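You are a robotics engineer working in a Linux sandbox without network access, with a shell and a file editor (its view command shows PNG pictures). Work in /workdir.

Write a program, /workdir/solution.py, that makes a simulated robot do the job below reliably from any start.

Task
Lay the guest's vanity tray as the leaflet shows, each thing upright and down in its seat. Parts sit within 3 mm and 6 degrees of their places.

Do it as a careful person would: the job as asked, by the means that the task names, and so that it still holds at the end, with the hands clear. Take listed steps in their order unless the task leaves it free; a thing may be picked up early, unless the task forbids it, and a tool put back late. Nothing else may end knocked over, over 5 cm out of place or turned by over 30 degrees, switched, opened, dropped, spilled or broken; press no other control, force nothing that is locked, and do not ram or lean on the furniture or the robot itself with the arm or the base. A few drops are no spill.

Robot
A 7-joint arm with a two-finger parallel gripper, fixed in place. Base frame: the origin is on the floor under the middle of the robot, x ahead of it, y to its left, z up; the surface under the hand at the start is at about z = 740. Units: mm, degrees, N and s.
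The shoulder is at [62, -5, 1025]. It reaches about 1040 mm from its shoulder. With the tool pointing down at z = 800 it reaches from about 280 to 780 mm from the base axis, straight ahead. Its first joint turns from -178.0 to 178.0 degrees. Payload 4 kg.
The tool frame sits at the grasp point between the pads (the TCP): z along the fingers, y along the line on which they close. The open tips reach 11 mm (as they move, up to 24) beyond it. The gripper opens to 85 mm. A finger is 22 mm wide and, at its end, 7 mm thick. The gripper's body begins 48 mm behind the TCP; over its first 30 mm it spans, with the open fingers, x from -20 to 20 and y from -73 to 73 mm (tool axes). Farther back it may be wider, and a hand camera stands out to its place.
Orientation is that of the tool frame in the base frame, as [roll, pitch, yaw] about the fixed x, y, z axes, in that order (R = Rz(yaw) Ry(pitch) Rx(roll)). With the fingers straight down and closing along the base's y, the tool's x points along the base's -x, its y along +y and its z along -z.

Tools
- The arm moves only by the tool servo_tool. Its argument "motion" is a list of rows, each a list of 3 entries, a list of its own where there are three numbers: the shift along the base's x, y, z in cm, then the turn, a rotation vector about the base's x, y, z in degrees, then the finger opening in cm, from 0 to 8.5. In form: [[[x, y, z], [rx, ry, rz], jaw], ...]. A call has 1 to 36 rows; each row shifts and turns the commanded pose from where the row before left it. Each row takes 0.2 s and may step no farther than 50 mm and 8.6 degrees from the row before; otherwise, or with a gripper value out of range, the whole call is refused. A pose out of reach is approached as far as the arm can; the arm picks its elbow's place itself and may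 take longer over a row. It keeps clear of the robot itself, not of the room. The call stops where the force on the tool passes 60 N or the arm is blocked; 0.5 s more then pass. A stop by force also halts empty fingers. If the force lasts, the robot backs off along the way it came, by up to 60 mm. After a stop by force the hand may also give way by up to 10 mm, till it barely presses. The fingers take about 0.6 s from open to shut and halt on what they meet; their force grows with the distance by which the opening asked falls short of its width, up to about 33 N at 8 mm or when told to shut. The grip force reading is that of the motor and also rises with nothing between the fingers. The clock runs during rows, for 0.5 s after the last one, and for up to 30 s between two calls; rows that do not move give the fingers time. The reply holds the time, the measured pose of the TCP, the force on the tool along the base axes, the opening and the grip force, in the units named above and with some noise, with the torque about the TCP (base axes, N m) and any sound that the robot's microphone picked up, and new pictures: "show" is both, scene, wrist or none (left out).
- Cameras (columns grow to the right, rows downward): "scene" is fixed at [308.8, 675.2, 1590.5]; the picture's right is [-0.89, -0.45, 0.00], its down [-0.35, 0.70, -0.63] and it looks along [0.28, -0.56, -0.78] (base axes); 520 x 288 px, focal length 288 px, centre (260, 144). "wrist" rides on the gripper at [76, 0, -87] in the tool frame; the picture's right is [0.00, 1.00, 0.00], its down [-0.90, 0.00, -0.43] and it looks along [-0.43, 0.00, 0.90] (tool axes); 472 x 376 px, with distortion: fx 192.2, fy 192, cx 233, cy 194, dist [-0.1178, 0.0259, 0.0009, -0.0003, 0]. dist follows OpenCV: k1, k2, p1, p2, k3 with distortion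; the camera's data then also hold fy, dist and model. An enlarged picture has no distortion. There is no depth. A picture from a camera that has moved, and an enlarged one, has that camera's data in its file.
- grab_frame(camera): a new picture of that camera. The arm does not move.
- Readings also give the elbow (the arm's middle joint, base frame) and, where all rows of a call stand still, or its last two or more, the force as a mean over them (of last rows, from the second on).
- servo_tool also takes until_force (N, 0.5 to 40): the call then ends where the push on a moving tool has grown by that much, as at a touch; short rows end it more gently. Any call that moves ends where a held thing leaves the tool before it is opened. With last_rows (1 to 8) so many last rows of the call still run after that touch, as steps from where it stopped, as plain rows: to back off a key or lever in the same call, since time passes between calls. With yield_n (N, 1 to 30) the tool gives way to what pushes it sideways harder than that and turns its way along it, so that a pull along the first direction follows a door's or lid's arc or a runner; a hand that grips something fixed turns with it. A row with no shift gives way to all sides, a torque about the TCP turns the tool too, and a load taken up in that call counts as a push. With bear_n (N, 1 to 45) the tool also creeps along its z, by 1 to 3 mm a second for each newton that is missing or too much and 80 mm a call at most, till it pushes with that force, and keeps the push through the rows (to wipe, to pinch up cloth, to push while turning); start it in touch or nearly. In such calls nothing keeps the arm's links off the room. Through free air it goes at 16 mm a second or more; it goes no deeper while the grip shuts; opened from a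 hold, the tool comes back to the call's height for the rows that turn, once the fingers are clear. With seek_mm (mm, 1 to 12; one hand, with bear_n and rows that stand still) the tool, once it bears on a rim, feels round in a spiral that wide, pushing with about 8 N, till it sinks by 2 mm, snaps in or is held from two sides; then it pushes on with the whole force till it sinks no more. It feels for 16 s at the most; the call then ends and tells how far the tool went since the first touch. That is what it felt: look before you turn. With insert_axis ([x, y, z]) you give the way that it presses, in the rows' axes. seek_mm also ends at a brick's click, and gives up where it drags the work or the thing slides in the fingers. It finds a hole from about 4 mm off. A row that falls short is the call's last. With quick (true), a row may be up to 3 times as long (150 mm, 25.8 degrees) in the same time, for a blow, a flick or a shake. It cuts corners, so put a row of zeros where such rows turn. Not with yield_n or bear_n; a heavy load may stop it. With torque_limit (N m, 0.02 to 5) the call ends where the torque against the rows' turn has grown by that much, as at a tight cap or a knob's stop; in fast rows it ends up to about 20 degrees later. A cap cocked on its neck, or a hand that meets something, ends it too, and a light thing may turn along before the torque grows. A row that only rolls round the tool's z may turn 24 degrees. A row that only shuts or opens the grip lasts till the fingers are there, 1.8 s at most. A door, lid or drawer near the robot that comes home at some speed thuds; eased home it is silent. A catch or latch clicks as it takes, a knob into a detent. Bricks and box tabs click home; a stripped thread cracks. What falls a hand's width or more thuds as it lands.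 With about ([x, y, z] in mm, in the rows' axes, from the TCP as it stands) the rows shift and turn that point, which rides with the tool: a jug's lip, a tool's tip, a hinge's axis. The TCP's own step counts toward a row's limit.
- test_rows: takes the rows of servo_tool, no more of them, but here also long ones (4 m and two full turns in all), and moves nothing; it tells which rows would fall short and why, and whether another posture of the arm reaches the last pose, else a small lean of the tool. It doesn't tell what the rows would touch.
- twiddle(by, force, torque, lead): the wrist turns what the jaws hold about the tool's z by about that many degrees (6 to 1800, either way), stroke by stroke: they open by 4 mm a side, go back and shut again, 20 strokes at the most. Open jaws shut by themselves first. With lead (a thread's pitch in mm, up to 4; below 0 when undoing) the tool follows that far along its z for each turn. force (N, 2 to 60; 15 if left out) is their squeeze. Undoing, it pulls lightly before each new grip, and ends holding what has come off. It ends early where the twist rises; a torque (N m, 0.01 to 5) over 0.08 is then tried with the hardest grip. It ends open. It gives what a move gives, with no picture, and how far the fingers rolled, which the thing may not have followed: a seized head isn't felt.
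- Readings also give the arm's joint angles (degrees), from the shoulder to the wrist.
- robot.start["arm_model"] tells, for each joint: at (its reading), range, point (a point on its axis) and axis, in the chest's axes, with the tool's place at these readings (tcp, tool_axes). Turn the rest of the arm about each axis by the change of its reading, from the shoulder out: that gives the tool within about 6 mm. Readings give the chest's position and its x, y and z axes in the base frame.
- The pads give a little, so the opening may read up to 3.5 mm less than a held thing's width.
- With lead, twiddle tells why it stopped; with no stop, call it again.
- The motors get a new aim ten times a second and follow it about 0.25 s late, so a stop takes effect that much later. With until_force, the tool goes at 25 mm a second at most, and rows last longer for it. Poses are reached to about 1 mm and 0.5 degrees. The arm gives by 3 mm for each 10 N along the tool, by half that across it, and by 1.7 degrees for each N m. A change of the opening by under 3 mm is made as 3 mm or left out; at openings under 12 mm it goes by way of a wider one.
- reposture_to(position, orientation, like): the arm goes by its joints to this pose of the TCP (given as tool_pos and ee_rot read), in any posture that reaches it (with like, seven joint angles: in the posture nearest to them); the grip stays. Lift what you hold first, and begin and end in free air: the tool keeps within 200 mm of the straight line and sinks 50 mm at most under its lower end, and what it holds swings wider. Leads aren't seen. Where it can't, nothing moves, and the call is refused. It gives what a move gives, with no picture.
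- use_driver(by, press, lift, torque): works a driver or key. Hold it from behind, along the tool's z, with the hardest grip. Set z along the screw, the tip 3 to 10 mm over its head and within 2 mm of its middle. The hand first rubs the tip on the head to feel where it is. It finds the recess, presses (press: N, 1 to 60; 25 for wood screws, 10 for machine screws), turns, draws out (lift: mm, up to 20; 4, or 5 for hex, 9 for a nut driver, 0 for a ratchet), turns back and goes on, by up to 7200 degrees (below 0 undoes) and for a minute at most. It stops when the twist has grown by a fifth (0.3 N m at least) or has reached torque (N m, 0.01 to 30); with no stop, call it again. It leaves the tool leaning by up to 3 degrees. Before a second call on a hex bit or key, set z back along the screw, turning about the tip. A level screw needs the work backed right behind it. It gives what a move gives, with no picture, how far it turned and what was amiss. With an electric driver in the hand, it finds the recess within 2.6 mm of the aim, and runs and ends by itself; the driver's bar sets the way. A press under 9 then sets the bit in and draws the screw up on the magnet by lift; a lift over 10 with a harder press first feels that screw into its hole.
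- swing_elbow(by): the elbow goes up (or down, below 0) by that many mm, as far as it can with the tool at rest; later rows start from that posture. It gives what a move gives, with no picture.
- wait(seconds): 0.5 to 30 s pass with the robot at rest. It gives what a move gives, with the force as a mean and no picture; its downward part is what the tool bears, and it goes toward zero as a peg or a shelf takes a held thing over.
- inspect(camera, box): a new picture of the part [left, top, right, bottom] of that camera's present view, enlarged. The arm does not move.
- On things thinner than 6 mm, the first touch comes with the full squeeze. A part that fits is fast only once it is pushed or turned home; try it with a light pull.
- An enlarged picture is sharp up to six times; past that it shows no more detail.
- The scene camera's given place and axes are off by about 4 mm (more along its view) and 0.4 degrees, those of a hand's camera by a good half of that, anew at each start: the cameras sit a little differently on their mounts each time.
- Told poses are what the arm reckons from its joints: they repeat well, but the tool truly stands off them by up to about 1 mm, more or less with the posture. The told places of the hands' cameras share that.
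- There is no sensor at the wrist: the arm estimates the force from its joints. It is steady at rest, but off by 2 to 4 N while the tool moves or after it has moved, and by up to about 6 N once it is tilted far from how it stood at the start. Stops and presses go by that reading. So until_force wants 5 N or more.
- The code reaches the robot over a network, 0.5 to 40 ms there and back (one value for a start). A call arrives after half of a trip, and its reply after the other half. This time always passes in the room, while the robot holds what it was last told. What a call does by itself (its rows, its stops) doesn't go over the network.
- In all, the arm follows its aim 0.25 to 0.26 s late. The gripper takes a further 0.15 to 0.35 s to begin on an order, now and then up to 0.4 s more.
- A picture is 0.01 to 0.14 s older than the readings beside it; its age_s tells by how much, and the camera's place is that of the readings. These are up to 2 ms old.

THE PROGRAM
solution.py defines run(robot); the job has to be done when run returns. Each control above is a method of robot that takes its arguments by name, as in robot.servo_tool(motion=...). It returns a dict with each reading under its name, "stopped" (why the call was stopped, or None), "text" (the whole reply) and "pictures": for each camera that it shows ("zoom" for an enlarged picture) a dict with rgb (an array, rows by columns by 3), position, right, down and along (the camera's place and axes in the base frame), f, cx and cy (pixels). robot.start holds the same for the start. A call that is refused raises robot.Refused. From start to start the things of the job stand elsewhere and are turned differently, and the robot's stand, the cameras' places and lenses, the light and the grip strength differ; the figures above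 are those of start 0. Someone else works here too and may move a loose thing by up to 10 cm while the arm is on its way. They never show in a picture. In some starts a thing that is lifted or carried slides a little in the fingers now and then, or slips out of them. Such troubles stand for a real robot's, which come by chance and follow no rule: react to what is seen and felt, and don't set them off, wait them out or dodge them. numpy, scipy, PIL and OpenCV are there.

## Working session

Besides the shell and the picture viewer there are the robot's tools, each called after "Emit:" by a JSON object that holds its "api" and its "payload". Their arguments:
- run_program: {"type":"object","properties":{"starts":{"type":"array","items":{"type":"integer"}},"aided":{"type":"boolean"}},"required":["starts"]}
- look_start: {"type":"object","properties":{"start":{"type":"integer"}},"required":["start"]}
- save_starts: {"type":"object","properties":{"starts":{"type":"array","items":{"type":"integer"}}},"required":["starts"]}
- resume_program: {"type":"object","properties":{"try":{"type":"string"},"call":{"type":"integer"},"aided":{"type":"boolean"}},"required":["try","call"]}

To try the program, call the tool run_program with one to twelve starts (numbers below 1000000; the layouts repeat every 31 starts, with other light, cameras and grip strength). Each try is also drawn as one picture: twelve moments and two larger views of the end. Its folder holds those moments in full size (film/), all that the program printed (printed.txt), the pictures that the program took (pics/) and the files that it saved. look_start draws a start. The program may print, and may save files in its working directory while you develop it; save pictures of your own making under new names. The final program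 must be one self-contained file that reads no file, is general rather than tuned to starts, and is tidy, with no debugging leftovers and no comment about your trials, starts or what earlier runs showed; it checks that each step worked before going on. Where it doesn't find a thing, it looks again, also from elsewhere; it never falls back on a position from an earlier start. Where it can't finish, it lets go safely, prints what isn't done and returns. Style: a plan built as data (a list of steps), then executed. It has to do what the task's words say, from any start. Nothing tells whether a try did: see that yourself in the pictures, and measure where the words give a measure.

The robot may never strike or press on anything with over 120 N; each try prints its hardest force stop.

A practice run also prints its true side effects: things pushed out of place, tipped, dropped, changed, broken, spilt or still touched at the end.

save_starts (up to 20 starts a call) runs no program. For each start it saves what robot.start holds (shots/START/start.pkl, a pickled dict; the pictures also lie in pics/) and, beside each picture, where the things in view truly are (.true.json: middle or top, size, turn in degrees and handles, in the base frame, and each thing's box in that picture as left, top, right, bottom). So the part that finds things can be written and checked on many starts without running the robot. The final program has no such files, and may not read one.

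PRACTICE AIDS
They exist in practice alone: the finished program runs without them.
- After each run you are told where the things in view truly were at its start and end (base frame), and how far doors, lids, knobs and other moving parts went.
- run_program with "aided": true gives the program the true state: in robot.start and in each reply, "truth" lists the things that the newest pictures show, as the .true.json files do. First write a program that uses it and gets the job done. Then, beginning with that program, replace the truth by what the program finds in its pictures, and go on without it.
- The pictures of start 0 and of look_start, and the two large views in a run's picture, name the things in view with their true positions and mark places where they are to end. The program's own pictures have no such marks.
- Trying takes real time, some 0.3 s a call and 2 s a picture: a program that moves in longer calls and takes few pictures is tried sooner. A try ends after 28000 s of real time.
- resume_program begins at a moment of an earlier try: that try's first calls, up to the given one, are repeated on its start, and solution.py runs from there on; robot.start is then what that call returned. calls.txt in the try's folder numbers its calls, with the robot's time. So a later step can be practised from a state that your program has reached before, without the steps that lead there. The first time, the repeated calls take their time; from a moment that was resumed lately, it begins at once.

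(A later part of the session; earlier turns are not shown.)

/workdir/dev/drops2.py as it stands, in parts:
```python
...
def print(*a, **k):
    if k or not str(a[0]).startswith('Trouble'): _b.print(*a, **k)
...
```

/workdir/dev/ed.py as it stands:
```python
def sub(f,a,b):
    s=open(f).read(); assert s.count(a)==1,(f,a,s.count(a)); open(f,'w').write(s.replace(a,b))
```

```bash
cd /workdir/dev; cat m0_head.py m1_geo.py m2_things.py m5_world.py
```

```text
"""Lays the guest's vanity tray in the order of its leaflet.

Things are found by colour and outline, then measured by fitting their edges. Each part is measured
again in the fingers, in one picture with its seat, lowered under a force guard, and checked after it
is let go. Units are mm, degrees and N; a pose is a 4 x 4 matrix in the base frame.
"""
from dataclasses import dataclass
from functools import cache, cached_property, partial
from itertools import product

import cv2
import numpy as np
from scipy.optimize import least_squares
from scipy.spatial.transform import Rotation

UP = np.array([0.0, 0.0, 1.0])
TABLE_Z = 740.0
FLOORS = {"table": TABLE_Z, "slate": TABLE_Z + 4, "wood": TABLE_Z + 6}    # what a part may stand on, by its colour
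RIM_Z = TABLE_Z + 14    # the top of a parts tray's rim


class Mishap(Exception):
    """A step did not go as planned."""


# ---------------------------------------------------------------- geometry

def unit(v):
    return v / np.maximum(np.linalg.norm(v, axis=-1, keepdims=True), 1e-9)


def turn(*rotvec):
    return Rotation.from_rotvec(rotvec, degrees=True).as_matrix()


def rotvec(matrix):
    return Rotation.from_matrix(matrix).as_rotvec(degrees=True)


def pose(place=(0, 0, 0), axes=None):
    out = np.eye(4)
    out[:3, 3] = place
    if axes is not None:
        out[:3, :3] = axes
    return out


def flat(x, y, z, yaw=0.0):
    return pose((x, y, z), turn(0, 0, yaw))


def inverse(p):
    return pose(-p[:3, :3].T @ p[:3, 3], p[:3, :3].T)


def carry(p, points):
    return np.asarray(points, float) @ p[:3, :3].T + p[:3, 3]


def shifted(p, by):
    return pose(p[:3, 3] + by, p[:3, :3])


def yaw_of(p):
    return np.degrees(np.arctan2(p[1, 0], p[0, 0]))


def tilt_of(p):
    return np.degrees(np.arccos(np.clip(p[2, 2], -1, 1)))


def wrap(angle, period=360.0):
    return (angle + period / 2) % period - period / 2


class Solid:
    """An upright prism. An outline is a radius or a pair of half sides.

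    A hole goes down to `floor`, and its mouth is chamfered down by `lead`.
    """

    def __init__(self, outline, z0, z1, hole=None, floor=None, lead=0.0, at=(0, 0), rounding=0.0):
        self.outline, self.z0, self.z1, self.rounding = outline, z0, z1, rounding
        self.hole, self.floor, self.lead = hole, z0 if floor is None else floor, lead
        self.at = np.array([at[0], at[1], 0.0])

    @staticmethod
    def ring(outline, step):
        """Points along an outline and their outward normals."""
        if np.isscalar(outline):
            count = 4 * int(np.ceil(1.6 * outline / step))
            angle = (np.arange(count) + 0.5) * 2 * np.pi / count
            normal = np.stack([np.cos(angle), np.sin(angle), 0 * angle], 1)
            return outline * normal, normal
        points, normals = [], []
        for axis in (0, 1):
            count = int(np.ceil(2 * outline[1 - axis] / step))
            for side in (-1, 1):
                p, n = np.zeros((count, 3)), np.zeros((count, 3))
                p[:, 1 - axis] = ((2 * np.arange(count) + 1) / count - 1) * max(outline[1 - axis] - 1, 0.5)
                p[:, axis], n[:, axis] = side * outline[axis], side
                points.append(p)
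                normals.append(n)
        return np.vstack(points), np.vstack(normals)

    def edges(self, eye, step):
        """Points on edges and contours as seen from eye, their tangents, and points just off them."""
        eye = eye - self.at
        r = self.rounding
        points, normals = self.ring(np.subtract(self.outline, r), step)
        found = [(points + z * UP, normals, np.tile(cap, (len(points), 1)))
                 for z, cap in ((self.z1 - r, UP), (self.z0 + r, -UP))]
        heights = np.linspace(self.z0 + r, self.z1 - r, int((self.z1 - self.z0) / step) + 2)[1:-1, None] * UP
        core = np.subtract(self.outline, r)
        if np.isscalar(core):
            bearing = np.arctan2(eye[1], eye[0])
            spread = np.arccos(min(self.outline / max(np.hypot(eye[0], eye[1]), 1e-6), 1.0))
            for side in (-1, 1):
                a = bearing + side * spread
                faces = [np.array([np.cos(a + d), np.sin(a + d), 0]) for d in (0, -0.3, 0.3)]
                found.append((core * faces[0] + heights, *(np.tile(f, (len(heights), 1)) for f in faces[1:])))
        else:
            for sx, sy in ((1, 1), (1, -1), (-1, 1), (-1, -1)):
                faces = ([sx, 0.0, 0], [0, sy, 0.0])
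                found.append(([sx * core[0], sy * core[1], 0] + heights, *(np.tile(f, (len(heights), 1)) for f in faces)))
        points, first, second = (np.vstack(column) for column in zip(*found))
        tangent, outward = unit(np.cross(first, second)), unit(first + second)
        sight = unit(eye - points)
        contour = np.sum(first * sight, 1) * np.sum(second * sight, 1) < 0
        across = unit(np.cross(tangent, sight))
        across *= np.sign(np.sum(across * outward, 1, keepdims=True))
        outward = np.where(contour[:, None], across, outward)
        keep = contour | (r < 2)
        points = points + r * outward
        probes = np.where(keep[:, None], points + 0.3 * outward, [0, 0, (self.z0 + self.z1) / 2])
        if self.hole is not None:
            ring, normals = self.ring(self.hole, step)
            along = np.cross(normals, UP)
            points = np.vstack([points, ring + (self.z1 - self.lead) * UP, ring + self.floor * UP])
            probes = np.vstack([probes, ring + (self.z1 + 0.3) * UP, ring - 0.3 * normals + (self.floor + 0.3) * UP])
            tangent = np.vstack([tangent, along, along])
        return points + self.at, tangent, probes + self.at

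    @staticmethod
    def span(outline, origin, rays):
        """Where rays enter and leave an endless prism."""
        if np.isscalar(outline):
            a = np.maximum(np.sum(rays[:, :2] ** 2, 1), 1e-9)
            b = rays[:, :2] @ origin[:2]
            square = b * b - a * (origin[:2] @ origin[:2] - outline ** 2)
            root = np.sqrt(np.maximum(square, 0))
            return (-b - root) / a, (-b + root) / a
        low = (-np.array(outline) - origin[:2]) / rays[:, :2]
        high = (np.array(outline) - origin[:2]) / rays[:, :2]
        return np.minimum(low, high).max(1), np.maximum(low, high).min(1)

    def hides(self, eye, points, grow=0.0):
        """Which points lie behind this solid, grown by `grow`, as seen from eye."""
        rays = points - eye
        rays = np.where(np.abs(rays) < 1e-6, 1e-6, rays)
        origin = eye - self.at
        low, high = (self.z0 - grow - origin[2]) / rays[:, 2], (self.z1 + grow - origin[2]) / rays[:, 2]
        enter, leave = self.span(np.add(self.outline, grow), origin, rays)
        enter = np.maximum(np.maximum(enter, np.minimum(low, high)), 0)
        leave = np.minimum(np.minimum(leave, np.maximum(low, high)), 1)
        hidden = leave > enter
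        if self.hole is not None:
            hole_in, hole_out = self.span(np.subtract(self.hole, grow), origin, rays)
            lowest = origin[2] + np.minimum(enter * rays[:, 2], leave * rays[:, 2])
            hidden &= (hole_in > enter) | (hole_out < leave) | (lowest < self.floor - 0.01)
        return hidden

    def distance(self, points):
        """How far points are from this solid; below 0 inside it."""
        p = points - self.at

        def beyond(outline):
            if np.isscalar(outline):
                return np.hypot(p[:, 0], p[:, 1]) - outline
            return joined(np.abs(p[:, 0]) - outline[0], np.abs(p[:, 1]) - outline[1])

        def joined(a, b):
            return np.hypot(np.maximum(a, 0), np.maximum(b, 0)) + np.minimum(np.maximum(a, b), 0)

        gap = joined(beyond(self.outline), np.maximum(p[:, 2] - self.z1, self.z0 - p[:, 2]))
        if self.hole is not None:
            gap = np.maximum(gap, -np.maximum(beyond(self.hole), self.floor - p[:, 2]))
        return gap

    @cached_property
    def hull(self):
        """Points round the foot, the waist and the top."""
        ring = self.ring(self.outline, max(np.max(self.outline) / 10, 7))[0]
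        if not np.isscalar(self.outline):
            corners = np.array([[1, 1, 0], [1, -1, 0], [-1, 1, 0], [-1, -1, 0]])
            ring = np.vstack([ring, corners * [*np.subtract(self.outline, 0.3 * self.rounding), 0]])
        return np.vstack([ring + self.at + z * UP for z in np.linspace(self.z0, self.z1, 3)])


# ---------------------------------------------------------------- the things and the plan

@dataclass
class Thing:
    """A shape with its origin in the middle of its foot."""
    solids: list
    colours: dict       # how much each colour speaks for it
    period: float       # the turn about its own z after which it is the same; 0 if it is round
    ways: tuple = ()    # rotation vectors of the ways in which it can lie on its side or lean

    @cached_property
    def hull(self):
        return np.vstack([solid.hull for solid in self.solids])

    @cached_property
    def core(self):
        """Points spread through its body."""
        return np.vstack([share * solid.hull + (1 - share) * solid.hull.mean(0)
                          for solid in self.solids for share in (0.5, 0.85)])

    @cached_property
    def height(self):
        return self.hull[:, 2].max()

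    @cached_property
    def middle(self):
        return self.height / 2 * UP

    @cached_property
    def radius(self):
        return np.linalg.norm(self.hull - self.middle, axis=1).max()

    @cached_property
    def flip(self):
        """The turn that swaps its ends."""
        return pose(self.height * UP, turn(180, 0, 0))

    def tipping(self, heading):
        """The tilt toward a heading beyond which it falls over."""
        spread = (self.hull - self.hull.mean(0)) @ turn(0, 0, heading)
        heights = [-(spread @ turn(0, tilt, 0)[2]).min() for tilt in range(0, 180, 2)]
        return 2 * np.argmax(np.diff(heights) < -0.05)

    def resting(self, x, y, z, axes):
        """Its pose with these axes, its middle over (x, y) and its lowest point at z."""
        middle = axes @ self.middle
        return pose((x - middle[0], y - middle[1], z - (self.hull @ axes[2]).min()), axes)


TRAY, LEAFLET = "vanity tray", "leaflet"
THINGS = {
    TRAY: Thing([Solid((101.8, 106.7), 0, 22, (95.2, 100.2), floor=6.4),
                 Solid((30.75, 43.75), 6.4, 14.4, (27.75, 40.75), lead=1.4, at=(-50, 51)),
                 Solid((36.75, 21.75), 6.4, 14.4, (33.75, 18.75), lead=1.4, at=(42, -56)),
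                 Solid(17.25, 6.4, 17.8, 13.75, lead=0.9, at=(3, 51)),
                 Solid(28.25, 6.4, 17.8, 24.75, lead=0.9, at=(59, 51)),
                 Solid(32.25, 6.4, 17.8, 28.75, lead=0.9, at=(-50, -56)),
                 *[Solid((4, 2.7), 6.4, 22, at=(x, y)) for x in (-91, 91) for y in (-0.75, -13.25)]],
                {"wood": 1, "yellow": 0, "brown": 0.3, "teal": 0, "pink": 0, "pale": 0, "black": 0}, 360),
    LEAFLET: Thing([Solid((210, 1.5), 0, 300)], {"paper": 1, "pale": -0.3}, 360),
    "divider strip": Thing([Solid((93.7, 2.7), 0, 35.8)], {"brown": 1}, 180, ((90, 0, 0),)),
    "soap rest": Thing([Solid((27.1, 40.1), 0, 23.5, (23.7, 37.3), floor=3)],
                       {"teal": 1, "pale": 0, "paper": 0.3, "slate": -0.5}, 180, ((90, 0, 0), (0, 90, 0))),
    "guest soap": Thing([Solid((21, 34), 0, 32, rounding=7.5)], {"yellow": 1}, 180, ((0, 90, 0), (90, 0, 0))),
    "lotion miniature": Thing([Solid(13.1, 0, 63.6, rounding=0.8), Solid(9.5, 65, 81.6, rounding=0.8)],
                              {"pink": 2, "pale": 0.4, "paper": 0.6}, 0, ((90, 0, 0), (68, 0, 0), (45, 0, 0), (22, 0, 0))),
    "cotton jar": Thing([Solid(23.9, 0, 71.7, 20.5, floor=6, lead=1)],
                        {"teal": 1, "yellow": -0.2, "black": 0}, 0, ((90, 0, 0), (68, 0, 0), (22, 0, 0))),
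    "jar stopper": Thing([Solid(19.8, 0, 8), Solid(24.4, 8, 14.4, rounding=1.2), Solid(8.1, 14.4, 29.5, rounding=2)],
                         {"brown": 1}, 0, ((135, 0, 0), (60, 0, 0))),
    "pumice stone": Thing([Solid((33.2, 18), 0, 27.6, rounding=5)], {"pale": 1, "paper": 1}, 180, ((90, 0, 0), (0, 90, 0))),
    "rinsing cup": Thing([Solid(28, 0, 84.6, 24.5, floor=6, lead=1)],
                         {"pale": 1, "paper": 1, "black": 0}, 0, ((90, 0, 0), (68, 0, 0), (22, 0, 0))),
}


@dataclass
class Step:
    """One picture of the leaflet."""
    part: str
    base: str           # what it is put into
    seat: tuple         # where its foot comes to stand, in the base's frame
    depth: float        # how far the seat's rim stands above that
    across: float       # the direction in the part's frame along which the fingers close
    width: float        # the part's width there
    tips: float         # how far above its foot the finger tips end
    play: float = 0.8   # how far it can shift in its seat
    tight: bool = False     # whether it has to be pressed home


PLAN = [
    Step("divider strip", TRAY, (0, -7, 6), depth=16, across=90, width=6, tips=10),
    Step("soap rest", TRAY, (-50, 51, 6), depth=8.5, across=0, width=54, tips=12.5),
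    Step("guest soap", "soap rest", (0, 0, 4), depth=19.5, across=0, width=42, tips=15, play=2.7),
    Step("lotion miniature", TRAY, (3, 51, 6), depth=12, across=0, width=26, tips=38),
    Step("cotton jar", TRAY, (59, 51, 6), depth=12, across=0, width=48, tips=42),
    Step("jar stopper", "cotton jar", (0, 0, 64), depth=8, across=0, width=16, tips=16, tight=True),
    Step("pumice stone", TRAY, (42, -56, 6), depth=8.5, across=90, width=36, tips=11),
    Step("rinsing cup", TRAY, (-50, -56, 6), depth=12, across=0, width=56, tips=54),
]
STEPS = {step.part: step for step in PLAN}


# ---------------------------------------------------------------- the hand's shape

FINGER_LENGTH = 46.0    # farther back from the tips, the links are in the way


def tip_reach(opening):
    """How far the finger tips reach beyond the TCP."""
    return np.sqrt(57.15 ** 2 - (opening / 2 - 5.5) ** 2) - 32.9


def hand_solids(opening):
    """What the hand hides from its camera, in the tool frame."""
    tip, half = tip_reach(opening), opening / 2
    solids = [Solid((30, 75), -100, -62)]
    for side in (-1, 1):
        solids += [Solid((11, 4), tip - 45, tip, at=(0, side * (half + 4))),
                   Solid((12, 5), tip - 45, tip - 17, at=(0, side * (half + 12))),
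                   Solid((19, 14), -70, tip - 39, at=(0, side * (half + 15))),
                   Solid((19, 35), -70, tip - 52, at=(0, side * (min(half, 13) + 35)))]
    return solids


@cache
def hand_points(opening):
    """Points on the hand's skin in the tool frame, and the room that each should be given."""
    tip, half = tip_reach(opening), opening / 2
    found = []
    for back, thickness, wide, room in ((0, 7.5, 11, 1), (9, 7.5, 11, 1), (18, 12, 11, 2), (28, 15, 12, 3),
                                        (38, 24, 19, 4), (50, 30, 20, 5)):
        found += [(x, side * (half + out), tip - back, room)
                  for x in np.linspace(-wide, wide, 5) for side in (-1, 1) for out in (0, thickness / 2, thickness)]
< truncated lines 334-430 >
...are from the floor and from the known things but some."""
        floor, gaps = FLOORS["slate"], [np.linalg.norm(points - bump, axis=1) - 5 for bump in self.bumps]
        for name, place in self.places.items():
            thing, local = THINGS[name], carry(inverse(place), points)
            beyond = np.linalg.norm(local - thing.middle, axis=1).min() - thing.radius
            if name in STEPS and beyond < 5:
                floor = np.clip(carry(place, thing.hull)[:, 2].min(), TABLE_Z, floor)
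            if name not in but and beyond < 60:
                gaps += [solid.distance(local) - (20 if name == LEAFLET else 0) for solid in thing.solids]
        return np.min(gaps + [points[:, 2] - floor], 0)

    def neighbours(self, name, place):
        """The parts within a finger's reach of one at this pose that can be lifted by themselves, the nearest first."""
        hull, gaps = carry(place, THINGS[name].hull), {}
        bound = {part for part in self.laid if STEPS[part].tight or self.is_covered(part)}
        for other in set(STEPS) & set(self.places) - {name} - bound:
            local = carry(inverse(self.places[other]), hull)
            gaps[other] = min(solid.distance(local).min() for solid in THINGS[other].solids)
        return sorted((other for other in gaps if gaps[other] < 40), key=gaps.get)

    # -------- pictures

    def picture_of(self, camera, data):
        return Picture(camera, data, self.arm.hand, self.arm.opening)

    def zoom(self, camera, box):
        return self.picture_of(camera, self.robot.inspect(camera=camera.name, box=box)["pictures"]["zoom"])

    def look_at(self, points, margin=30.0):
        """A picture from the hand that takes in these points."""
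        lens, local = self.wrist.lens, carry(inverse(self.arm.hand @ self.mount), points)
        depth = np.maximum(local[:, 2:], 30)
        pixels = np.vstack([[lens["cx"], lens["cy"]] + lens["f"] * (local[:, :2] + m) / depth for m in (-margin, margin)])
        size = np.array(lens["rgb"].shape[1::-1])
        half = size * np.clip((np.ptp(pixels, axis=0) / size).max(), 0.36, 0.74) / 2
        middle = np.clip((pixels.min(0) + pixels.max(0)) / 2, half + 20, size - half - 20)
        return self.zoom(self.wrist, [int(v) for v in (*(middle - half), *(middle + half))])

    def look_at_thing(self, name, margin=30.0):
        return self.look_at(carry(self.places[name], THINGS[name].hull), margin)

    def view_from(self, radius, azimuth, lean=20):
        self.arm.withdraw()
        self.arm.go(pose(turn(0, 0, azimuth) @ [radius, 0, 1020], tool_axes(azimuth, lean)), 45, within_mm=10)
        picture = self.zoom(self.wrist, WIDE_BOX)
        self.table = table_outline(picture, self.table)
        return picture

    def views_of(self, name, twists, margin, slants=(0,)):
        """Pictures of a thing from several sides, beginning with the nearest; a slant makes the view flatter."""
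        self.arm.withdraw()
        middle, pictures = self.middle_of(name), []
        outward = turn(0, 0, bearing(pose(middle)))
        for turned in sorted(twists, reverse=bool(twist(self.arm.hand) > 0)):
            for slant, lean in product(slants, range(0, 51, 5)):
                axes = outward @ turn(0, -lean, 0) @ tool_axes(turned)
                back, lens = -axes @ turn(0, -slant, 0) @ self.mount[:3, 2], axes @ self.mount[:3, 3]
                hand = pose(middle + back * (TRAVEL_Z + lens[2] - middle[2]) / back[2] - lens, axes)
                if in_reach(hand) and self.room(carry(hand, hand_points(85)[0])).min() > 15:
                    self.arm.go(hand, within_mm=10)
                    pictures.append(self.look_at_thing(name, margin))
                    break
        if len(pictures) < 2:
            raise Mishap(f"the {name} cannot be viewed from two sides")
        return pictures

    # -------- searching

    def spot_all(self, pictures, names, fallen=False, allowed=None, least=FOUND):
        """Finds those of these things that are missing, the surest first, so that no two take the same place."""
        def best(name):
            found = [pair for picture in pictures for pair in spot(
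                picture, name, self.places, allowed or (lambda points: inset(self.table, points) > 8), fallen)]
            return max(found, key=lambda pair: pair[0], default=(0.0, None))

        first = {name: best(name) for name in names if name not in self.places}
        for rank, name in enumerate(sorted(first, key=lambda name: -first[name][0])):
            merit, place = best(name) if rank else first[name]
            if merit > least:
                self.note(name, place)

    def search(self, pictures, names, fallen):
        """Looks for things in the pictures, and from elsewhere for those that do not show."""
        self.spot_all(pictures, names, fallen)
        for view in WIDER_SURVEY:
            if set(names) - set(self.places):
                pictures = pictures + [self.view_from(*view)]
                self.spot_all(pictures[-1:], names, fallen)
        self.spot_all(pictures, names, fallen, least=FAINT)

    def survey(self):
        """Finds the table, the leaflet, the tray and the parts, and learns how the hand's camera sits."""
        self.places = {}
        picture = self.picture_of(self.scene, self.scene.lens)
        self.table = table_outline(picture, self.table)
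        self.spot_all([picture], [LEAFLET], allowed=ahead)
        pictures = [self.view_from(*view) for view in SURVEY]
        for view in LEAFLET_SURVEY:
            if LEAFLET not in self.places:
                self.spot_all([self.view_from(*view)], [LEAFLET], allowed=ahead)
        self.search(pictures, [TRAY] + [step.part for step in PLAN], False)
        if TRAY not in self.places:
            raise Mishap("the tray does not show")
        self.spots = free_spots(pictures)
        self.note(TRAY, calibrate(self.views_of(TRAY, (-80, 0, 80), 15), self.places[TRAY], self.places))

    def take_stock(self):
        """After a mishap, finds out anew where everything is."""
        pictures = [self.view_from(*view) for view in SURVEY]
        if TRAY not in self.places or not any(self.measure(picture, TRAY, 5) for picture in pictures):
            for name in [TRAY, *self.laid]:
                self.places.pop(name, None)
            self.search(pictures, [TRAY], False)
            if TRAY not in self.places:
                raise Mishap("the tray does not show")
        self.spots = free_spots(pictures)
        for name in set(self.places) - {TRAY, LEAFLET} - set(self.laid) - self.vague:
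            nearest = min(pictures, key=lambda p: np.linalg.norm(p.project(self.middle_of(name)) - p.centre))
            if not self.measure(nearest, name, 4):
                del self.places[name]
        self.review([step for step in PLAN if step.part in self.laid or step.part not in self.places])
        missing = [step.part for step in PLAN if step.part not in self.places]
        self.search(pictures, missing, True)
        self.vague.update(missing)

    def clutter_round(self, name):
        """Points, level with a flat part, where the floor that it lies on is not bare; none if it lies on something."""
        place, middle = self.places[name], self.middle_of(name)
        underside = carry(place, THINGS[name].hull)[:, 2].min()
        colour = min(("table", "slate"), key=lambda colour: abs(FLOORS[colour] - underside))
        ground, bare = bare_floor([self.view_from(*view) for view in SURVEY], colour)
        points = ground[~bare & (underside < FLOORS[colour] + 3)] * [1, 1, 0] + middle[2] * UP
        gaps = THINGS[name].solids[0].distance(carry(inverse(place), points))
        return points[(gaps > 8) & (gaps < 150)]

    # -------- measuring

    def measure(self, picture, name, spread, *rivals):
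        """Measures a thing at rest near its known place, or near a rival that fits better; tells whether it is there."""
        round_one = not THINGS[name].period and tilt_of(self.places[name]) < 10
        turned = 0 if round_one else min(spread, 50 * spread / THINGS[name].radius)
        fits = [fit_edges([picture], name, place, (spread, spread, 0, 0, 0, turned), self.places)
                for place in (self.places[name], *rivals)]
        fit = max(fits, key=lambda fit: fit.score + 0.02 * (fit is fits[0]))
        match = colour_match([picture], name, fit.pose, self.places)
        there = match > WRONG_COLOUR and fit.quality > np.interp(match, [-0.3, 0.15], [0.7, 0.45])
        if there:
            self.note(name, fit.pose)
        return there

    def floor_under(self, picture, name):
        """The height of what a part stands on, told by the colour round its foot."""
        place = self.places[name]
        ring = carry(place, Solid.ring(np.add(THINGS[name].solids[0].outline, 5), 3)[0])
        pixels = picture.project(ring[~picture.hidden(ring, self.places)])
        columns, rows = np.round(pixels[picture.inside(pixels)]).astype(int).T
        odds = {colour: picture.odds(colour)[rows, columns].sum() for colour in FLOORS}
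        odds["slate"] *= 2
        return FLOORS[max(odds, key=odds.get)] if max(odds.values()) > 3 else place[2, 3]

    def sight(self, name):
        """Looks at a part again, and follows it if it has been moved."""
        picture, place = self.look_at_thing(name), self.places[name]
        # A part that has been slid along itself still meets most of its old edges; its colour shows the shift.
        votes = open_votes(picture, name, self.places)[0]
        rivals = [shifted(place, (seen - place)[:3, 3] * [1, 1, 0])
                  for _, seen in match_outlines(picture, name, votes, self.middle_of(name), [place[:3, :3]])]
        if not self.measure(picture, name, 5, *rivals):
            before, stood = self.middle_of(name), self.stands(name)
            del self.places[name]
            picture = self.zoom(self.wrist, WIDE_BOX)
            self.spot_all([picture], [name], not stood, lambda points: np.linalg.norm(points - before, axis=-1) < 140)
            if name not in self.places:
                raise Mishap(f"the {name} is gone from its place")
        if self.stands(name):
            lift = self.floor_under(picture, name) - self.places[name][2, 3]
            if abs(lift) > 0.3:
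                self.places[name] = shifted(self.places[name], lift * UP)
                self.measure(picture, name, 3)

    def trace(self, name):
        """Measures, from all sides, a part that may lie any way."""
        thing = THINGS[name]
        pictures = self.views_of(name, (-125, -45, 45, 125), 60)
        fit = fit_fallen(pictures, name, self.places[name], self.places)
        place = fit.pose
        if fit.quality < 0.5 or colour_match(pictures, name, place, self.places) < WRONG_COLOUR:
            del self.places[name]
            raise Mishap(f"the {name} cannot be made out")
        if thing.solids[0].hole is not None:
            if abs(place[2, 2]) < 0.7:
                self.places[name] = place
                along = np.degrees(np.arctan2(place[1, 2], place[0, 2])) - bearing(place)
                pictures = self.views_of(name, np.clip(wrap(along + np.array([0, 180])), -125, 125), 30, (18, 9, 0))
            place = mouth_first(pictures, name, place, self.places)
        place = tidied(name, place)
        floor = min(FLOORS.values(), key=lambda z: abs(z - place[2, 3]))
        if tilt_of(place) < 3 and abs(floor - place[2, 3]) < 2.5:
            place = thing.resting(*carry(place, thing.middle)[:2], floor, turn(0, 0, yaw_of(place)))
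        self.places[name] = place
        self.vague.discard(name)

    def review(self, steps):
        """Gives views of the tray from three sides; keeps as laid only those of these parts that are in their seats."""
        pictures = self.views_of(TRAY, (-80, 0, 80), 25)
        spread = (3, 3, 0.7, 0.15, 0.15, 1)
        fits = [fit_edges([picture], TRAY, self.places[TRAY], spread, self.places) for picture in pictures]
        if min(fit.quality for fit in fits) < 0.4:
            raise Mishap("the tray is gone from its place")
        tray = np.mean([fit.pose for fit in fits], 0)
        self.note(TRAY, flat(*tray[:2, 3], TABLE_Z, yaw_of(tray)))
        for picture, fit in zip(pictures, fits):
            picture.told = self.places[TRAY] @ inverse(fit.pose) @ picture.told
        for step in reversed(steps):
            if not self.is_covered(step.part) and not self.seated(pictures, step):
                self.laid.pop(step.part, None)
                self.vague.add(step.part)
        return pictures

    def fit_freely(self, pictures, step):
        """Measures a part that is in or over its seat, without taking it to be level and down."""
        name, seat, turned = step.part, self.seat_of(step), 2 if THINGS[step.part].period else 0
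        askew = fit_edges(pictures, name, shifted(seat, 5 * UP), (4, 4, 4, 14, 14, turned), self.places)
        return max((fit_edges(pictures, name, guess, (3, 3, 4, 4, 4, turned), self.places)
                    for guess in (shifted(seat, 3 * UP), askew.pose)), key=lambda fit: fit.count * fit.score)

    def seated(self, pictures, step):
        """Notes a part as laid if the pictures show it in its seat, and not rather above it."""
        name, thing = step.part, THINGS[step.part]
        if not self.has_seat(step):
            return False
        seat, turned = self.seat_of(step), 1 if thing.period else 0
        snug = fit_edges(pictures, name, seat, (step.play / 2, step.play / 2, 0, 0, 0, turned), self.places)
        free = self.fit_freely(pictures, step)
        match, sharp = colour_match(pictures, name, snug.pose, self.places), max(snug.quality, free.quality) > 0.5
        perched = step.base != TRAY and match > 0
        if match < WRONG_COLOUR or not (sharp or perched):
            self.places.pop(name, None)
            return False
        better = free.count * free.score > (1.0 if step.tight else 1.5) * snug.count * snug.score
        raised = better and carry(free.pose - seat, thing.middle)[2] > 2.5
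        self.places[name] = free.pose if raised or snug.quality < 0.5 else snug.pose
        return sharp and self.accept(step)

    def accept(self, step):
        """Notes a part as laid if its measured pose is that of its seat."""
        if not self.has_seat(step):
            return False
        seat, thing = self.seat_of(step), THINGS[step.part]
        off = inverse(seat) @ self.places[step.part]
        x, y, z = carry(off, thing.middle) - thing.middle
        turned = abs(wrap(yaw_of(off), thing.period)) if thing.period else 0
        if np.hypot(x, y) > 2.2 or z > 2.2 or max(tilt_of(off), turned) > 5:
            return False
        self.places[step.part] = seat @ flat(*np.clip([x, y], -step.play, step.play), 0, yaw_of(off))
        self.laid[step.part] = inverse(self.places[TRAY]) @ self.places[step.part]
        self.vague.discard(step.part)
        return True
```

```bash
cd /workdir/dev; ls -la /tmp/sd1.pkl /tmp/sd2.pkl; python3 - <<'E'
import pickle, numpy as np
D=pickle.load(open('/tmp/sd1.pkl','rb'))+pickle.load(open('/tmp/sd2.pkl','rb'))
print(len(D))
import collections
rows=[]
for d in D:
    run,i,n,tr,tilt,sc,ss,sq,fc,fs,fq,off,ft=d
    rows.append((n,tr[2],tilt,fs/max(ss,1e-6),fc*fs/max(sc*ss,1e-6),off[2],sq,fq,run,i))
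for n in sorted({r[0] for r in rows}):
    R=[r for r in rows if r[0]==n]
    s=[r for r in R if r[1]<1.5 and r[2]<4]; u=[r for r in R if not(r[1]<1.5 and r[2]<4)]
    sh=[r for r in s if r[5]>2.5]
    print(n,len(s),'seated; free-high',len(sh),'max score ratio',max([r[3] for r in sh] or [0]),'max cnt',max([r[4] for r in sh] or [0]))
    for r in u: print('    raised',np.round(r[1:8],2),r[8],r[9])
E
```

```text
-rw-r--r-- 1 agent agent 67022 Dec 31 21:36 /tmp/sd1.pkl
-rw-r--r-- 1 agent agent 98279 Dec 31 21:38 /tmp/sd2.pkl
825
cotton jar 56 seated; free-high 7 max score ratio 1.240058829485672 max cnt 1.2372376583694833
divider strip 219 seated; free-high 0 max score ratio 0 max cnt 0
    raised [0.1  4.   1.77 1.79 1.69 0.54 0.71] 063_start163 35
    raised [0.1  4.   1.62 1.64 1.55 0.59 0.72] 063_start163 47
    raised [ 0.1   4.    2.    2.19 -0.22  0.32  0.61] 063_start172 39
    raised [0.1  4.   1.16 1.13 0.19 0.47 0.54] 063_start172 116
    raised [0.1  4.   1.14 1.11 0.19 0.49 0.54] 063_start172 126
    raised [0.1  4.   1.15 1.13 0.18 0.46 0.53] 063_start172 136
    raised [0.1  4.   1.14 1.14 0.16 0.46 0.48] 063_start172 146
    raised [0.1  4.   1.38 1.34 0.18 0.41 0.52] 063_start172 166
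    raised [0.1  4.   1.41 1.38 0.25 0.41 0.54] 063_start172 176
    raised [0.1  4.   1.3  1.3  0.95 0.67 0.83] 057_start178 54
    raised [0.1  4.   1.28 1.28 0.7  0.71 0.93] 057_start178 66
    raised [  8.1  175.     1.83   1.92   8.49   0.61   0.92] 049_start14 38
    raised [1.00e-01 1.80e+02 1.01e+00 1.03e+00 1.10e+00 9.50e-01 9.40e-01] 049_start14 50
    raised [1.00e-01 1.80e+02 1.07e+00 1.08e+00 1.27e+00 9.00e-01 9.10e-01] 049_start29 49
    raised [9.1  5.   3.62 3.91 8.26 0.26 0.83] 048_start3 14
    raised [8.1  5.   1.72 1.79 7.81 0.57 0.8 ] 048_start3 33
    raised [8.1  5.   2.27 2.36 8.18 0.5  0.92] 045_start138 16
    raised [8.1  6.   2.04 2.13 9.36 0.58 0.93] 045_start14 16
    raised [8.1  5.   1.71 1.82 7.92 0.57 0.83] 045_start3 16
    raised [8.1  5.   2.07 2.17 8.66 0.54 0.9 ] 035_start138 14
    raised [0.1  4.   1.09 0.99 0.08 0.81 0.86] 059_start167 77
    raised [1.1  5.   1.44 1.31 1.13 0.67 0.83] 059_start167 138
    raised [1.1  5.   1.51 1.53 1.49 0.63 0.81] 059_start167 174
    raised [1.1  5.   1.54 1.55 1.5  0.61 0.82] 059_start167 186
    raised [2.1  5.   2.23 2.23 1.77 0.45 0.82] 059_start167 229
    raised [0.1  5.   1.23 1.22 0.27 0.7  0.81] 059_start167 257
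    raised [1.1  5.   2.03 1.98 1.35 0.41 0.79] 059_start167 289
    raised [2.1  5.   2.22 2.16 2.11 0.42 0.8 ] 059_start167 321
    raised [0.1  4.   1.31 1.3  0.31 0.58 0.73] 058_start160 35
    raised [0.1  4.   1.56 1.55 0.6  0.68 0.9 ] 058_start169 36
    raised [0.1  4.   1.16 1.13 0.19 0.6  0.67] 058_start172 77
guest soap 168 seated; free-high 1 max score ratio 0.7751704763584024 max cnt 1.6704377870821912
    raised [ 0.00e+00  1.80e+02  1.01e+00  1.01e+00 -9.00e-02  9.80e-01  9.80e-01] 063_start163 185
    raised [ 0.0e+00  1.8e+02  1.0e+00  1.0e+00 -4.0e-02  9.7e-01  9.6e-01] 063_start166 137
    raised [11.   20.    4.64  5.09 10.95  0.24  0.97] 044_start11 30
    raised [20.    0.    3.38  4.57 19.96  0.3   0.94] 044_start139 34
lotion miniature 88 seated; free-high 0 max score ratio 0 max cnt 0
    raised [11.2   1.    3.62  4.32 10.98  0.25  0.84] 059_start167 100
pumice stone 120 seated; free-high 41 max score ratio 1.3473689036403242 max cnt 1.820981009931974
    raised [ 7.2  20.    4.79  8.06  6.03  0.09  0.46] 064_start177 120
    raised [5.2  9.   2.35 3.39 5.8  0.21 0.43] 064_start180 162
rinsing cup 38 seated; free-high 0 max score ratio 0 max cnt 0
soap rest 96 seated; free-high 0 max score ratio 0 max cnt 0
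    raised [4.25 6.   1.87 2.06 4.57 0.57 0.91] 045_start14 44
    raised [4.25 6.   1.82 2.03 4.43 0.58 0.91] 045_start27 26
```

```bash
cd /workdir/dev; python3 - <<'E'
import ed
ed.sub('m5_world.py','''        better = free.count * free.score > (1.0 if step.tight else 1.5) * snug.count * snug.score
''','''        better = free.count * free.score > snug.count * snug.score if step.tight else free.score > 1.5 * snug.score
''')
E
grep -n "better = " m5_world.py; cat m6_job.py | sed -n 1,330p
```

```text
319:        better = free.count * free.score > snug.count * snug.score if step.tight else free.score > 1.5 * snug.score
# ---------------------------------------------------------------- choosing a grasp

LEANS = (0, 5, 10, 15, 20, 25, 30, 35, -10, -20)            # of the hand, for a part that goes to its seat
CORNERS = [flat(42, -47, 22, 45), flat(-42, 47, 22, 45)]    # in the tray's frame: its rim bears a strip laid there


@dataclass
class Grasp:
    grip: np.ndarray    # the hand's pose in the part's frame
    width: float        # the part's width between the fingers
    opening: float      # the opening on the way down
    target: np.ndarray  # the part's pose when it is let go; None if it is to be tipped over in the fingers


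def seat_grip(step, heading, lean):
    """The hand's pose in the frame of a part that is to go into its seat."""
    axes = tool_axes(heading, lean)
    back = min((THINGS[step.part].height - step.tips) / 2, 15)
    height = step.tips + 11 * abs(axes[2, 0]) - back * axes[2, 2]
    return pose(height * UP - (tip_reach(step.width) - back) * axes[:, 2], axes)


def headings_of(step):
    return (step.across - 90, step.across + 90) if THINGS[step.part].period else range(0, 360, 15)


def crowding(world, hand, opening, but):
    """The cost of bringing the hand straight down to a pose."""
    if not in_reach(hand) or not in_reach(at_height(hand, TRAVEL_Z)):
        return np.inf
    points, margins = hand_points(opening)
    points = carry(hand, points)
    room = world.room(np.vstack([points + rise * UP for rise in (0, 15, 35, 60)]), but)
    gap, wound = (room - np.tile(margins, 4)).min(), abs(twist(hand))
    return max(6 - gap, 0) + 20 * max(-gap, 0) + 100 * (room.min() < 0) + wound / 60 + max(wound - 100, 0) / 10


def best_opening(world, hand, width, but):
    """The cost of taking a part with the hand at this pose, and the opening for it."""
    misses = sum(np.linalg.norm((hand - miss)[:3, 3]) < 8 and abs(hand[:3, 1] @ miss[:3, 1]) > 0.85 for miss in world.misses)
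    options = []
    for extra, risk in ((24, 0), (12, 2.4), (6, 12)):
        opening = min(width + extra, 85)
        options.append((crowding(world, hand, opening, but) + risk + 35 * misses, opening))
    return min(options)


def is_obstructed(world, hand, width, opening, name):
    """Whether the finger tips would meet something else while they close on a part."""
    swept = np.vstack([tip_points(hand, gap) for gap in np.linspace(width, opening, 4)])
    return world.room(swept, [name]).min() < 0


def crowding_at_seat(world, step, grip):
    return crowding(world, world.seat_of(step) @ grip, step.width + 8, [step.part, step.base])


def crowders_of(world, step):
    """The parts of later steps that stand round a seat, if they leave the fingers no room there."""
    grips = (seat_grip(step, heading, lean) for lean in LEANS for heading in headings_of(step))
    if any(crowding_at_seat(world, step, grip) < 35 for grip in grips):
        return []
    return [part for part in world.neighbours(step.part, world.seat_of(step)) if PLAN.index(STEPS[part]) > PLAN.index(step)]


def grasp_for_seat(world, step):
    """The grasp with the most room at both ends, the least lean and the best view of the seat; None if none will do."""
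    place, seat = world.places[step.part], world.seat_of(step)
    foot = carry(seat, Solid.ring(THINGS[step.part].solids[0].outline, 8)[0] + (step.depth + 1) * UP)
    screens = {name: p for name, p in world.places.items() if name not in (step.part, step.base)}
    options = []
    for lean in LEANS:
        takes, puts = [], []
        for heading in headings_of(step):
            grip = seat_grip(step, heading, lean)
            takes.append((*best_opening(world, place @ grip, step.width, [step.part]), heading))
            hidden = hidden_from((seat @ grip @ world.mount)[:3, 3], foot, screens).mean()
            puts.append((crowding_at_seat(world, step, grip) + 15 * hidden, heading))
        (take_cost, opening, heading), (put_cost, put_heading) = min(takes), min(puts)
        grasp = Grasp(seat_grip(step, heading, lean), step.width, opening, world.seat_of(step, put_heading - heading))
        options.append((take_cost + put_cost + abs(lean) / 3, grasp))
    cost, grasp = min(options, key=lambda pair: pair[0])
    return grasp if cost < 60 else None


def toil(world, name, start, end):
    """The cost of carrying a part between two points: by the way's length, and more where it leads over things."""
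    way = np.linspace(start, end, 20) * [1, 1, 0] + (TABLE_Z + 45) * UP
    return np.linalg.norm(way[-1] - way[0]) * (1 / 100 + np.mean(world.room(way, [name, TRAY]) < 35) / 25)


def resting_place(world, name, grip, width, leans, budget=np.inf):
    """The cost and the pose of the best free spot for a part in this grip; `leans` gives each lean of the hand its cost."""
    thing, options = THINGS[name], [(budget, None)]
    source = (world.places[name] if name in world.places else world.arm.hand)[:3, 3]
    for (x, y, z), border in world.spots:
        bother = sum(toil(world, name, (x, y, z), end) for end in (source, world.places[TRAY][:3, 3]))
        bother += abs(np.hypot(x, y) - 560) / 30 + 4 * sum(np.hypot(x - px, y - py) < 60 for px, py, _ in world.tried)
        if z == TABLE_Z and not thing.period:
            bother += 3 + max(170 - inset(world.table, np.array([x, y])), 0) / 10     # it might roll off
        for lean, penalty in leans.items():
            least = penalty + bother + abs(wrap(lean)) / 10
            for turned in range(-135, 136, 45) if abs(wrap(lean)) <= 75 and least - 5 < options[-1][0] else ():
                axes = tool_axes(bearing(flat(x, y, z)) + turned, lean) @ grip[:3, :3].T
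                target = thing.resting(x, y, z, axes)
                cost = least + 5 * unit(target[:2, 3]) @ axes[:2, 2]
                cost += 20 * np.any(thing.solids[0].distance(carry(inverse(target), border)) < 5)
                if cost < options[-1][0] and world.room(carry(target, thing.hull) + 15 * UP, [name]).min() > 10:
                    cost += crowding(world, target @ grip, min(width + 12, 85), [name])
                    if cost < options[-1][0]:
                        options.append((cost, target))
    return options[-1]


def holds_on(solid):
    """The points on a solid that the fingers may close round: its middle, and toward the ends of its longest side."""
    halves = np.array([*np.broadcast_to(solid.outline, 2), (solid.z1 - solid.z0) / 2])
    along = halves.argmax() if not np.isscalar(solid.outline) else 2
    reach = min(halves[along] - 5, 40)
    return [(solid.z0 + solid.z1) / 2 * UP + side * reach * np.eye(3)[along] for side in ((0, -1, 1) if reach > 3 else (0,))]


def pinches_of(thing):
    """Ways to pinch a part: the solid (None for both ends), the point, the width, the axes, and the leans at release."""
    for solid, heading in product(thing.solids[-2:], range(0, 360, 90 if thing.period else 30)):
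        width = 2 * np.broadcast_to(solid.outline, 2)[int(heading % 180 == 0)]
        steady = [tilt for tilt in (15, 30, 45, 60) if tilt < 0.75 * thing.tipping(heading)]
        tilts = {0: 0, 90: 45, -90: 45, **{side * tilt: 10 + tilt / 2 for tilt in steady for side in (1, -1)}}
        for centre, lean in product(holds_on(solid), range(-180, 180, 15)):
            yield solid, centre, width, tool_axes(heading, lean), {lean + tilt: cost for tilt, cost in tilts.items()}
    for side, lean in product((90, -90), range(-180, 180, 90 if thing.period else 15)):
        yield None, thing.middle, thing.height, turn(side, 0, 0) @ tool_axes(0, lean), {0: 60}


def grips_on(thing, place):
    """The grips from above on a part that lies so, each with its width, its cost, and the leans at release."""
    for solid, centre, width, axes, leans in pinches_of(thing):
        _, slope, steepness = place[2, :3] @ axes
        if width > 82 or steepness > -0.45 or abs(slope) > 0.65:
            continue
        body = (thing.hull - centre) @ axes
        behind = -body[(np.abs(body[:, 0]) < 20) & (np.abs(body[:, 1]) > width / 2 - 5), 2].min(initial=0)
        awkward = 10 * (1 + steepness) + 20 * abs(slope) + 150 / width + np.linalg.norm(centre - thing.middle) / 4
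        for back, risk in ((14, 0), (9, 5), (5, 9), (2, 16), (-width / 12, 40)):
            grip = pose(centre - (tip_reach(width) - back) * axes[:, 2], axes)
            fingers = carry(grip, hand_points(width)[0])
            if behind + back < FINGER_LENGTH and all(solid in (other, None) or other.distance(fingers).min() > 1
                                                     for other in thing.solids):
                yield grip, width, awkward + risk, leans


def grasp_for_table(world, name):
    """A grasp that takes a part from wherever it lies to a free spot, upright or a step nearer to that."""
    place, options = world.places[name], [(170, None)]
    for grip, width, cost, leans in sorted(grips_on(THINGS[name], place), key=lambda take: take[2]):
        hand = place @ grip
        ease = min((penalty for lean, penalty in leans.items() if abs(wrap(lean)) <= 75), default=np.inf)
        if (cost + ease > options[-1][0] or lowest_tip(hand, width) < world.ledges.get(name, 0)
                or is_obstructed(world, hand, width, min(width + 6, 85), name)):
            continue
        tightness, opening = best_opening(world, hand, width, [])
        cost += tightness + crowding(world, hand, width, [name])
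        if not is_obstructed(world, hand, width, opening, name):
            bother, target = resting_place(world, name, grip, width, leans, options[-1][0] - cost)
            if target is not None:
                options.append((cost + bother, Grasp(grip, width, opening, target)))
    return options[-1][1]


def across_corner(world, name, grip, width):
    """The pose of a thin part, held by its edges, on the rim across a free corner of the tray; None if there is none."""
    thing, options = THINGS[name], [(60, None)]
    for corner, flipped in product(CORNERS, (0, 180)):
        place = world.places[TRAY] @ corner
        axes = turn(0, 0, yaw_of(place) + flipped) @ turn(-90 * np.sign(grip[1, 2]), 0, 0)
        target = thing.resting(*place[:3, 3], axes)
        untried = all(np.linalg.norm(point - place[:3, 3]) > 30 for point in world.tried)
        if untried and world.room(carry(target, thing.hull) + 3 * UP, [name]).min() > 0:
            options.append((crowding(world, target @ grip, width + 12, [name]), target))
    return min(options, key=lambda pair: pair[0])[1]


def grasp_by_edges(world, name, place):
    """The cost of a grasp across the long edges of a thin part that lies on its face, and the grasp if one will do.

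    The very tips hold it poorly, so where they cannot reach past its underside, it is first taken to where they can.
    """
    middle, options = carry(place, THINGS[name].middle), [(85, None)]
    for side, past in product((1, -1), (6, -1)):
        axes = tool_axes(yaw_of(place) + 90 - 90 * side, side * np.degrees(np.arcsin(place[2, 0])))
        body = (carry(place, THINGS[name].hull) - middle) @ axes
        width = np.ptp(body[:, 1])
        hand = pose(middle + (body[:, 2].max() + past - tip_reach(width)) * axes[:, 2], axes)
        cost, opening = best_opening(world, hand, width, [name])
        cost += crowding(world, hand, width, [name]) if past > 0 else 25
        if cost < options[-1][0]:
            grip = inverse(place) @ hand
            options.append((cost, Grasp(grip, width, opening, None if past > 0 else across_corner(world, name, grip, width))))
    return options[-1]


def pointing_at(point):
    """The hand's pose with the shut finger tips on a point, as upright as the reach allows."""
    leans = [tool_axes(bearing(pose(point)), lean) for lean in (0, 5, 10, 15, 20)]
    hands = [pose(point - tip_reach(0) * axes[:, 2], axes) for axes in leans]
    return next(filter(in_reach, hands), hands[-1])


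def way_out(world, name, clutter):
    """Where to touch a part on its face, and a free shift that leaves room at its edges; None if there is none."""
    thing, options = THINGS[name], [(85, None)]
    touch = world.middle_of(name) + STEPS[name].width / 2 * UP
    in_vain = [shift for start, shift in world.slides if np.linalg.norm(start - touch) < 8]
    for length, heading in product((15, 30, 50, 80, 120), range(0, 360, 15)):
        shift = turn(0, 0, heading) @ [length, 0, 0]
        way = [shifted(world.places[name], share * shift) for share in (0.25, 0.5, 0.75, 1)]
        swept = np.any([thing.solids[0].distance(carry(inverse(place), clutter)) < 0 for place in way], 0)
        fingers = carry(way[-1], [-10 * UP, (thing.height + 10) * UP])
        gap = np.linalg.norm(clutter[:, None] - fingers, axis=-1).min(initial=25)
        cost = 3 * swept.sum() + 3 * (25 - gap) + length / 15 + 60 * sum(unit(shift) @ unit(s) > 0.6 for s in in_vain)
        body = np.vstack([carry(place, thing.hull) + 2 * UP for place in way])
        hand = np.vstack([carry(pointing_at(touch + share * shift), hand_points(0)[0]) for share in (0, 0.5, 1)])
        if cost < options[-1][0] and world.room(np.vstack([body, hand]), [name]).min() > 0:
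            cost += grasp_by_edges(world, name, way[-1])[0]
            if cost < options[-1][0]:
                options.append((cost, (touch, shift)))
    return options[-1][1]


# ---------------------------------------------------------------- the job

THIN = 10.0     # a part thinner than this shows the camera only its edge, and hides how it slides in the fingers


class Job:
    def __init__(self, robot):
        self.arm = Arm(robot)
        self.world = World(robot, self.arm)
        self.part = None        # the part that was taken last
        self.tries = dict.fromkeys(STEPS, 12)
        self.pressed = set()    # the tight parts that have been pressed home
        self.unchecked = False  # whether a part has been taken since the whole tray was checked

    def approach(self, name, grasp):
        """Brings the open fingers down round a part, looking again on the way; tells whether it stayed in its place."""
        arm, world, planned = self.arm, self.world, self.world.places[name]
        hand = planned @ grasp.grip
        clear = carry(planned, THINGS[name].hull)[:, 2].max() - lowest_tip(hand, grasp.opening) + 8
        arm.withdraw()
        arm.jaw = grasp.opening
        for rise in (max(TRAVEL_Z - hand[2, 3], clear), clear):
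            hand = world.places[name] @ grasp.grip
            arm.go(at_height(hand, hand[2, 3] + rise))
            before = world.middle_of(name)
            world.sight(name)
            change = inverse(planned) @ world.places[name]
            if np.linalg.norm(change[:3, 3]) > 14 or np.linalg.norm(rotvec(change[:3, :3])) > 12:
                return False
        if np.linalg.norm(world.middle_of(name) - before) > 3:
            return False
        hand = world.places[name] @ grasp.grip
        if arm.miss(shifted(hand, clear * UP)) > 2.5:
            arm.go(shifted(hand, clear * UP), 10)
        if arm.glide(hand, 5, until_force=8) and arm.miss(hand) > 3:
            world.bumps += list(tip_points(arm.hand, arm.opening))
            world.vague.add(name)
            raise Mishap(f"the fingers met something on the way to the {name}")
        return True

    def take(self, name, grasp):
        """Closes the fingers, which centre and square the part, and checks that they hold it."""
        arm, world, hand = self.arm, self.world, self.arm.hand
        arm.grip(grasp.width - 10)
        if arm.opening > grasp.width + 2:
            world.ledges[name] = min(lowest_tip(arm.hand, arm.opening) + 6, RIM_Z)
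        if not -4.5 < arm.opening - grasp.width <= 2:
            world.misses.append(hand)
            world.vague.add(name)
            raise Mishap(f"the fingers did not close on the {name}")
        off = inverse(world.places.pop(name) @ grasp.grip) @ arm.hand
        self.part, arm.held = name, inverse(grasp.grip @ pose(off[:3, 3] * [1, 0, 1], turn(0, rotvec(off[:3, :3])[1], 0)))
        world.laid.pop(name, None)
        self.pressed.discard(name)
        world.forget_touches()
        self.unchecked = True

    def carry_over(self, goal, least):
        """Carries the held part to at least so far above a pose of the hand, round tall things rather than over them."""
        arm, world = self.arm, self.world
        points = np.vstack([carry(arm.held, THINGS[self.part].hull), hand_points(arm.opening)[0]])
        lowest = max(arm.hand[2, 3] + 25, goal[2, 3] + least)
        aside = unit(np.cross(UP, (goal - arm.aim)[:3, 3]))
        choices = product([lowest, *np.arange(lowest + 8, 1000, 8)], (0, -50, 50, -90, 90), (0.4, 0.15))
        for z, detour, early in sorted(choices, key=lambda choice: choice[0] + abs(choice[1]) / 3):
            stops = [at_height(arm.aim, z), at_height(goal, z)]
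            if detour:
                stops.insert(1, shifted(arm.way(*stops)[0](early), detour * aside))
                if not in_reach(stops[1]) or inset(world.table, stops[1][:3, 3]) < 100:
                    continue
            legs = [arm.way(start, end)[0] for start, end in zip(stops, stops[1:])]
            if all(world.room(carry(at(share), points)).min() > 18 for at in legs for share in np.linspace(0, 1, 40)):
                break
        else:
            stops = [at_height(arm.aim, 1000), at_height(goal, 1000)]
        arm.go(stops[0], 15)
        for stop in stops[1:]:
            arm.go(stop, 28)

    def let_go(self):
        """Opens the fingers and draws them up clear of the part."""
        arm = self.arm
        place, arm.held = arm.hand @ arm.held, None
        self.world.places[self.part] = place
        arm.grip(arm.opening + 10)
        if arm.opening > arm.jaw + 2:
            arm.grip(arm.opening + 10)
        top = carry(place, THINGS[self.part].hull)[:, 2].max()
        arm.rise_to(arm.hand[2, 3] + top - lowest_tip(arm.hand, arm.opening) + 15, 12)
        arm.jaw = 85.0

    def set_down(self, target):
        """Sets the held part down on a free spot."""
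        arm = self.arm
        goal = target @ inverse(arm.held)
        self.world.tried.append(target[:3, 3])
        try:
            self.carry_over(goal, 25)
            arm.go(shifted(goal, 15 * UP), 12, until_force=10)
        except Mishap:
            self.world.tried += 10 * [target[:3, 3]]
```

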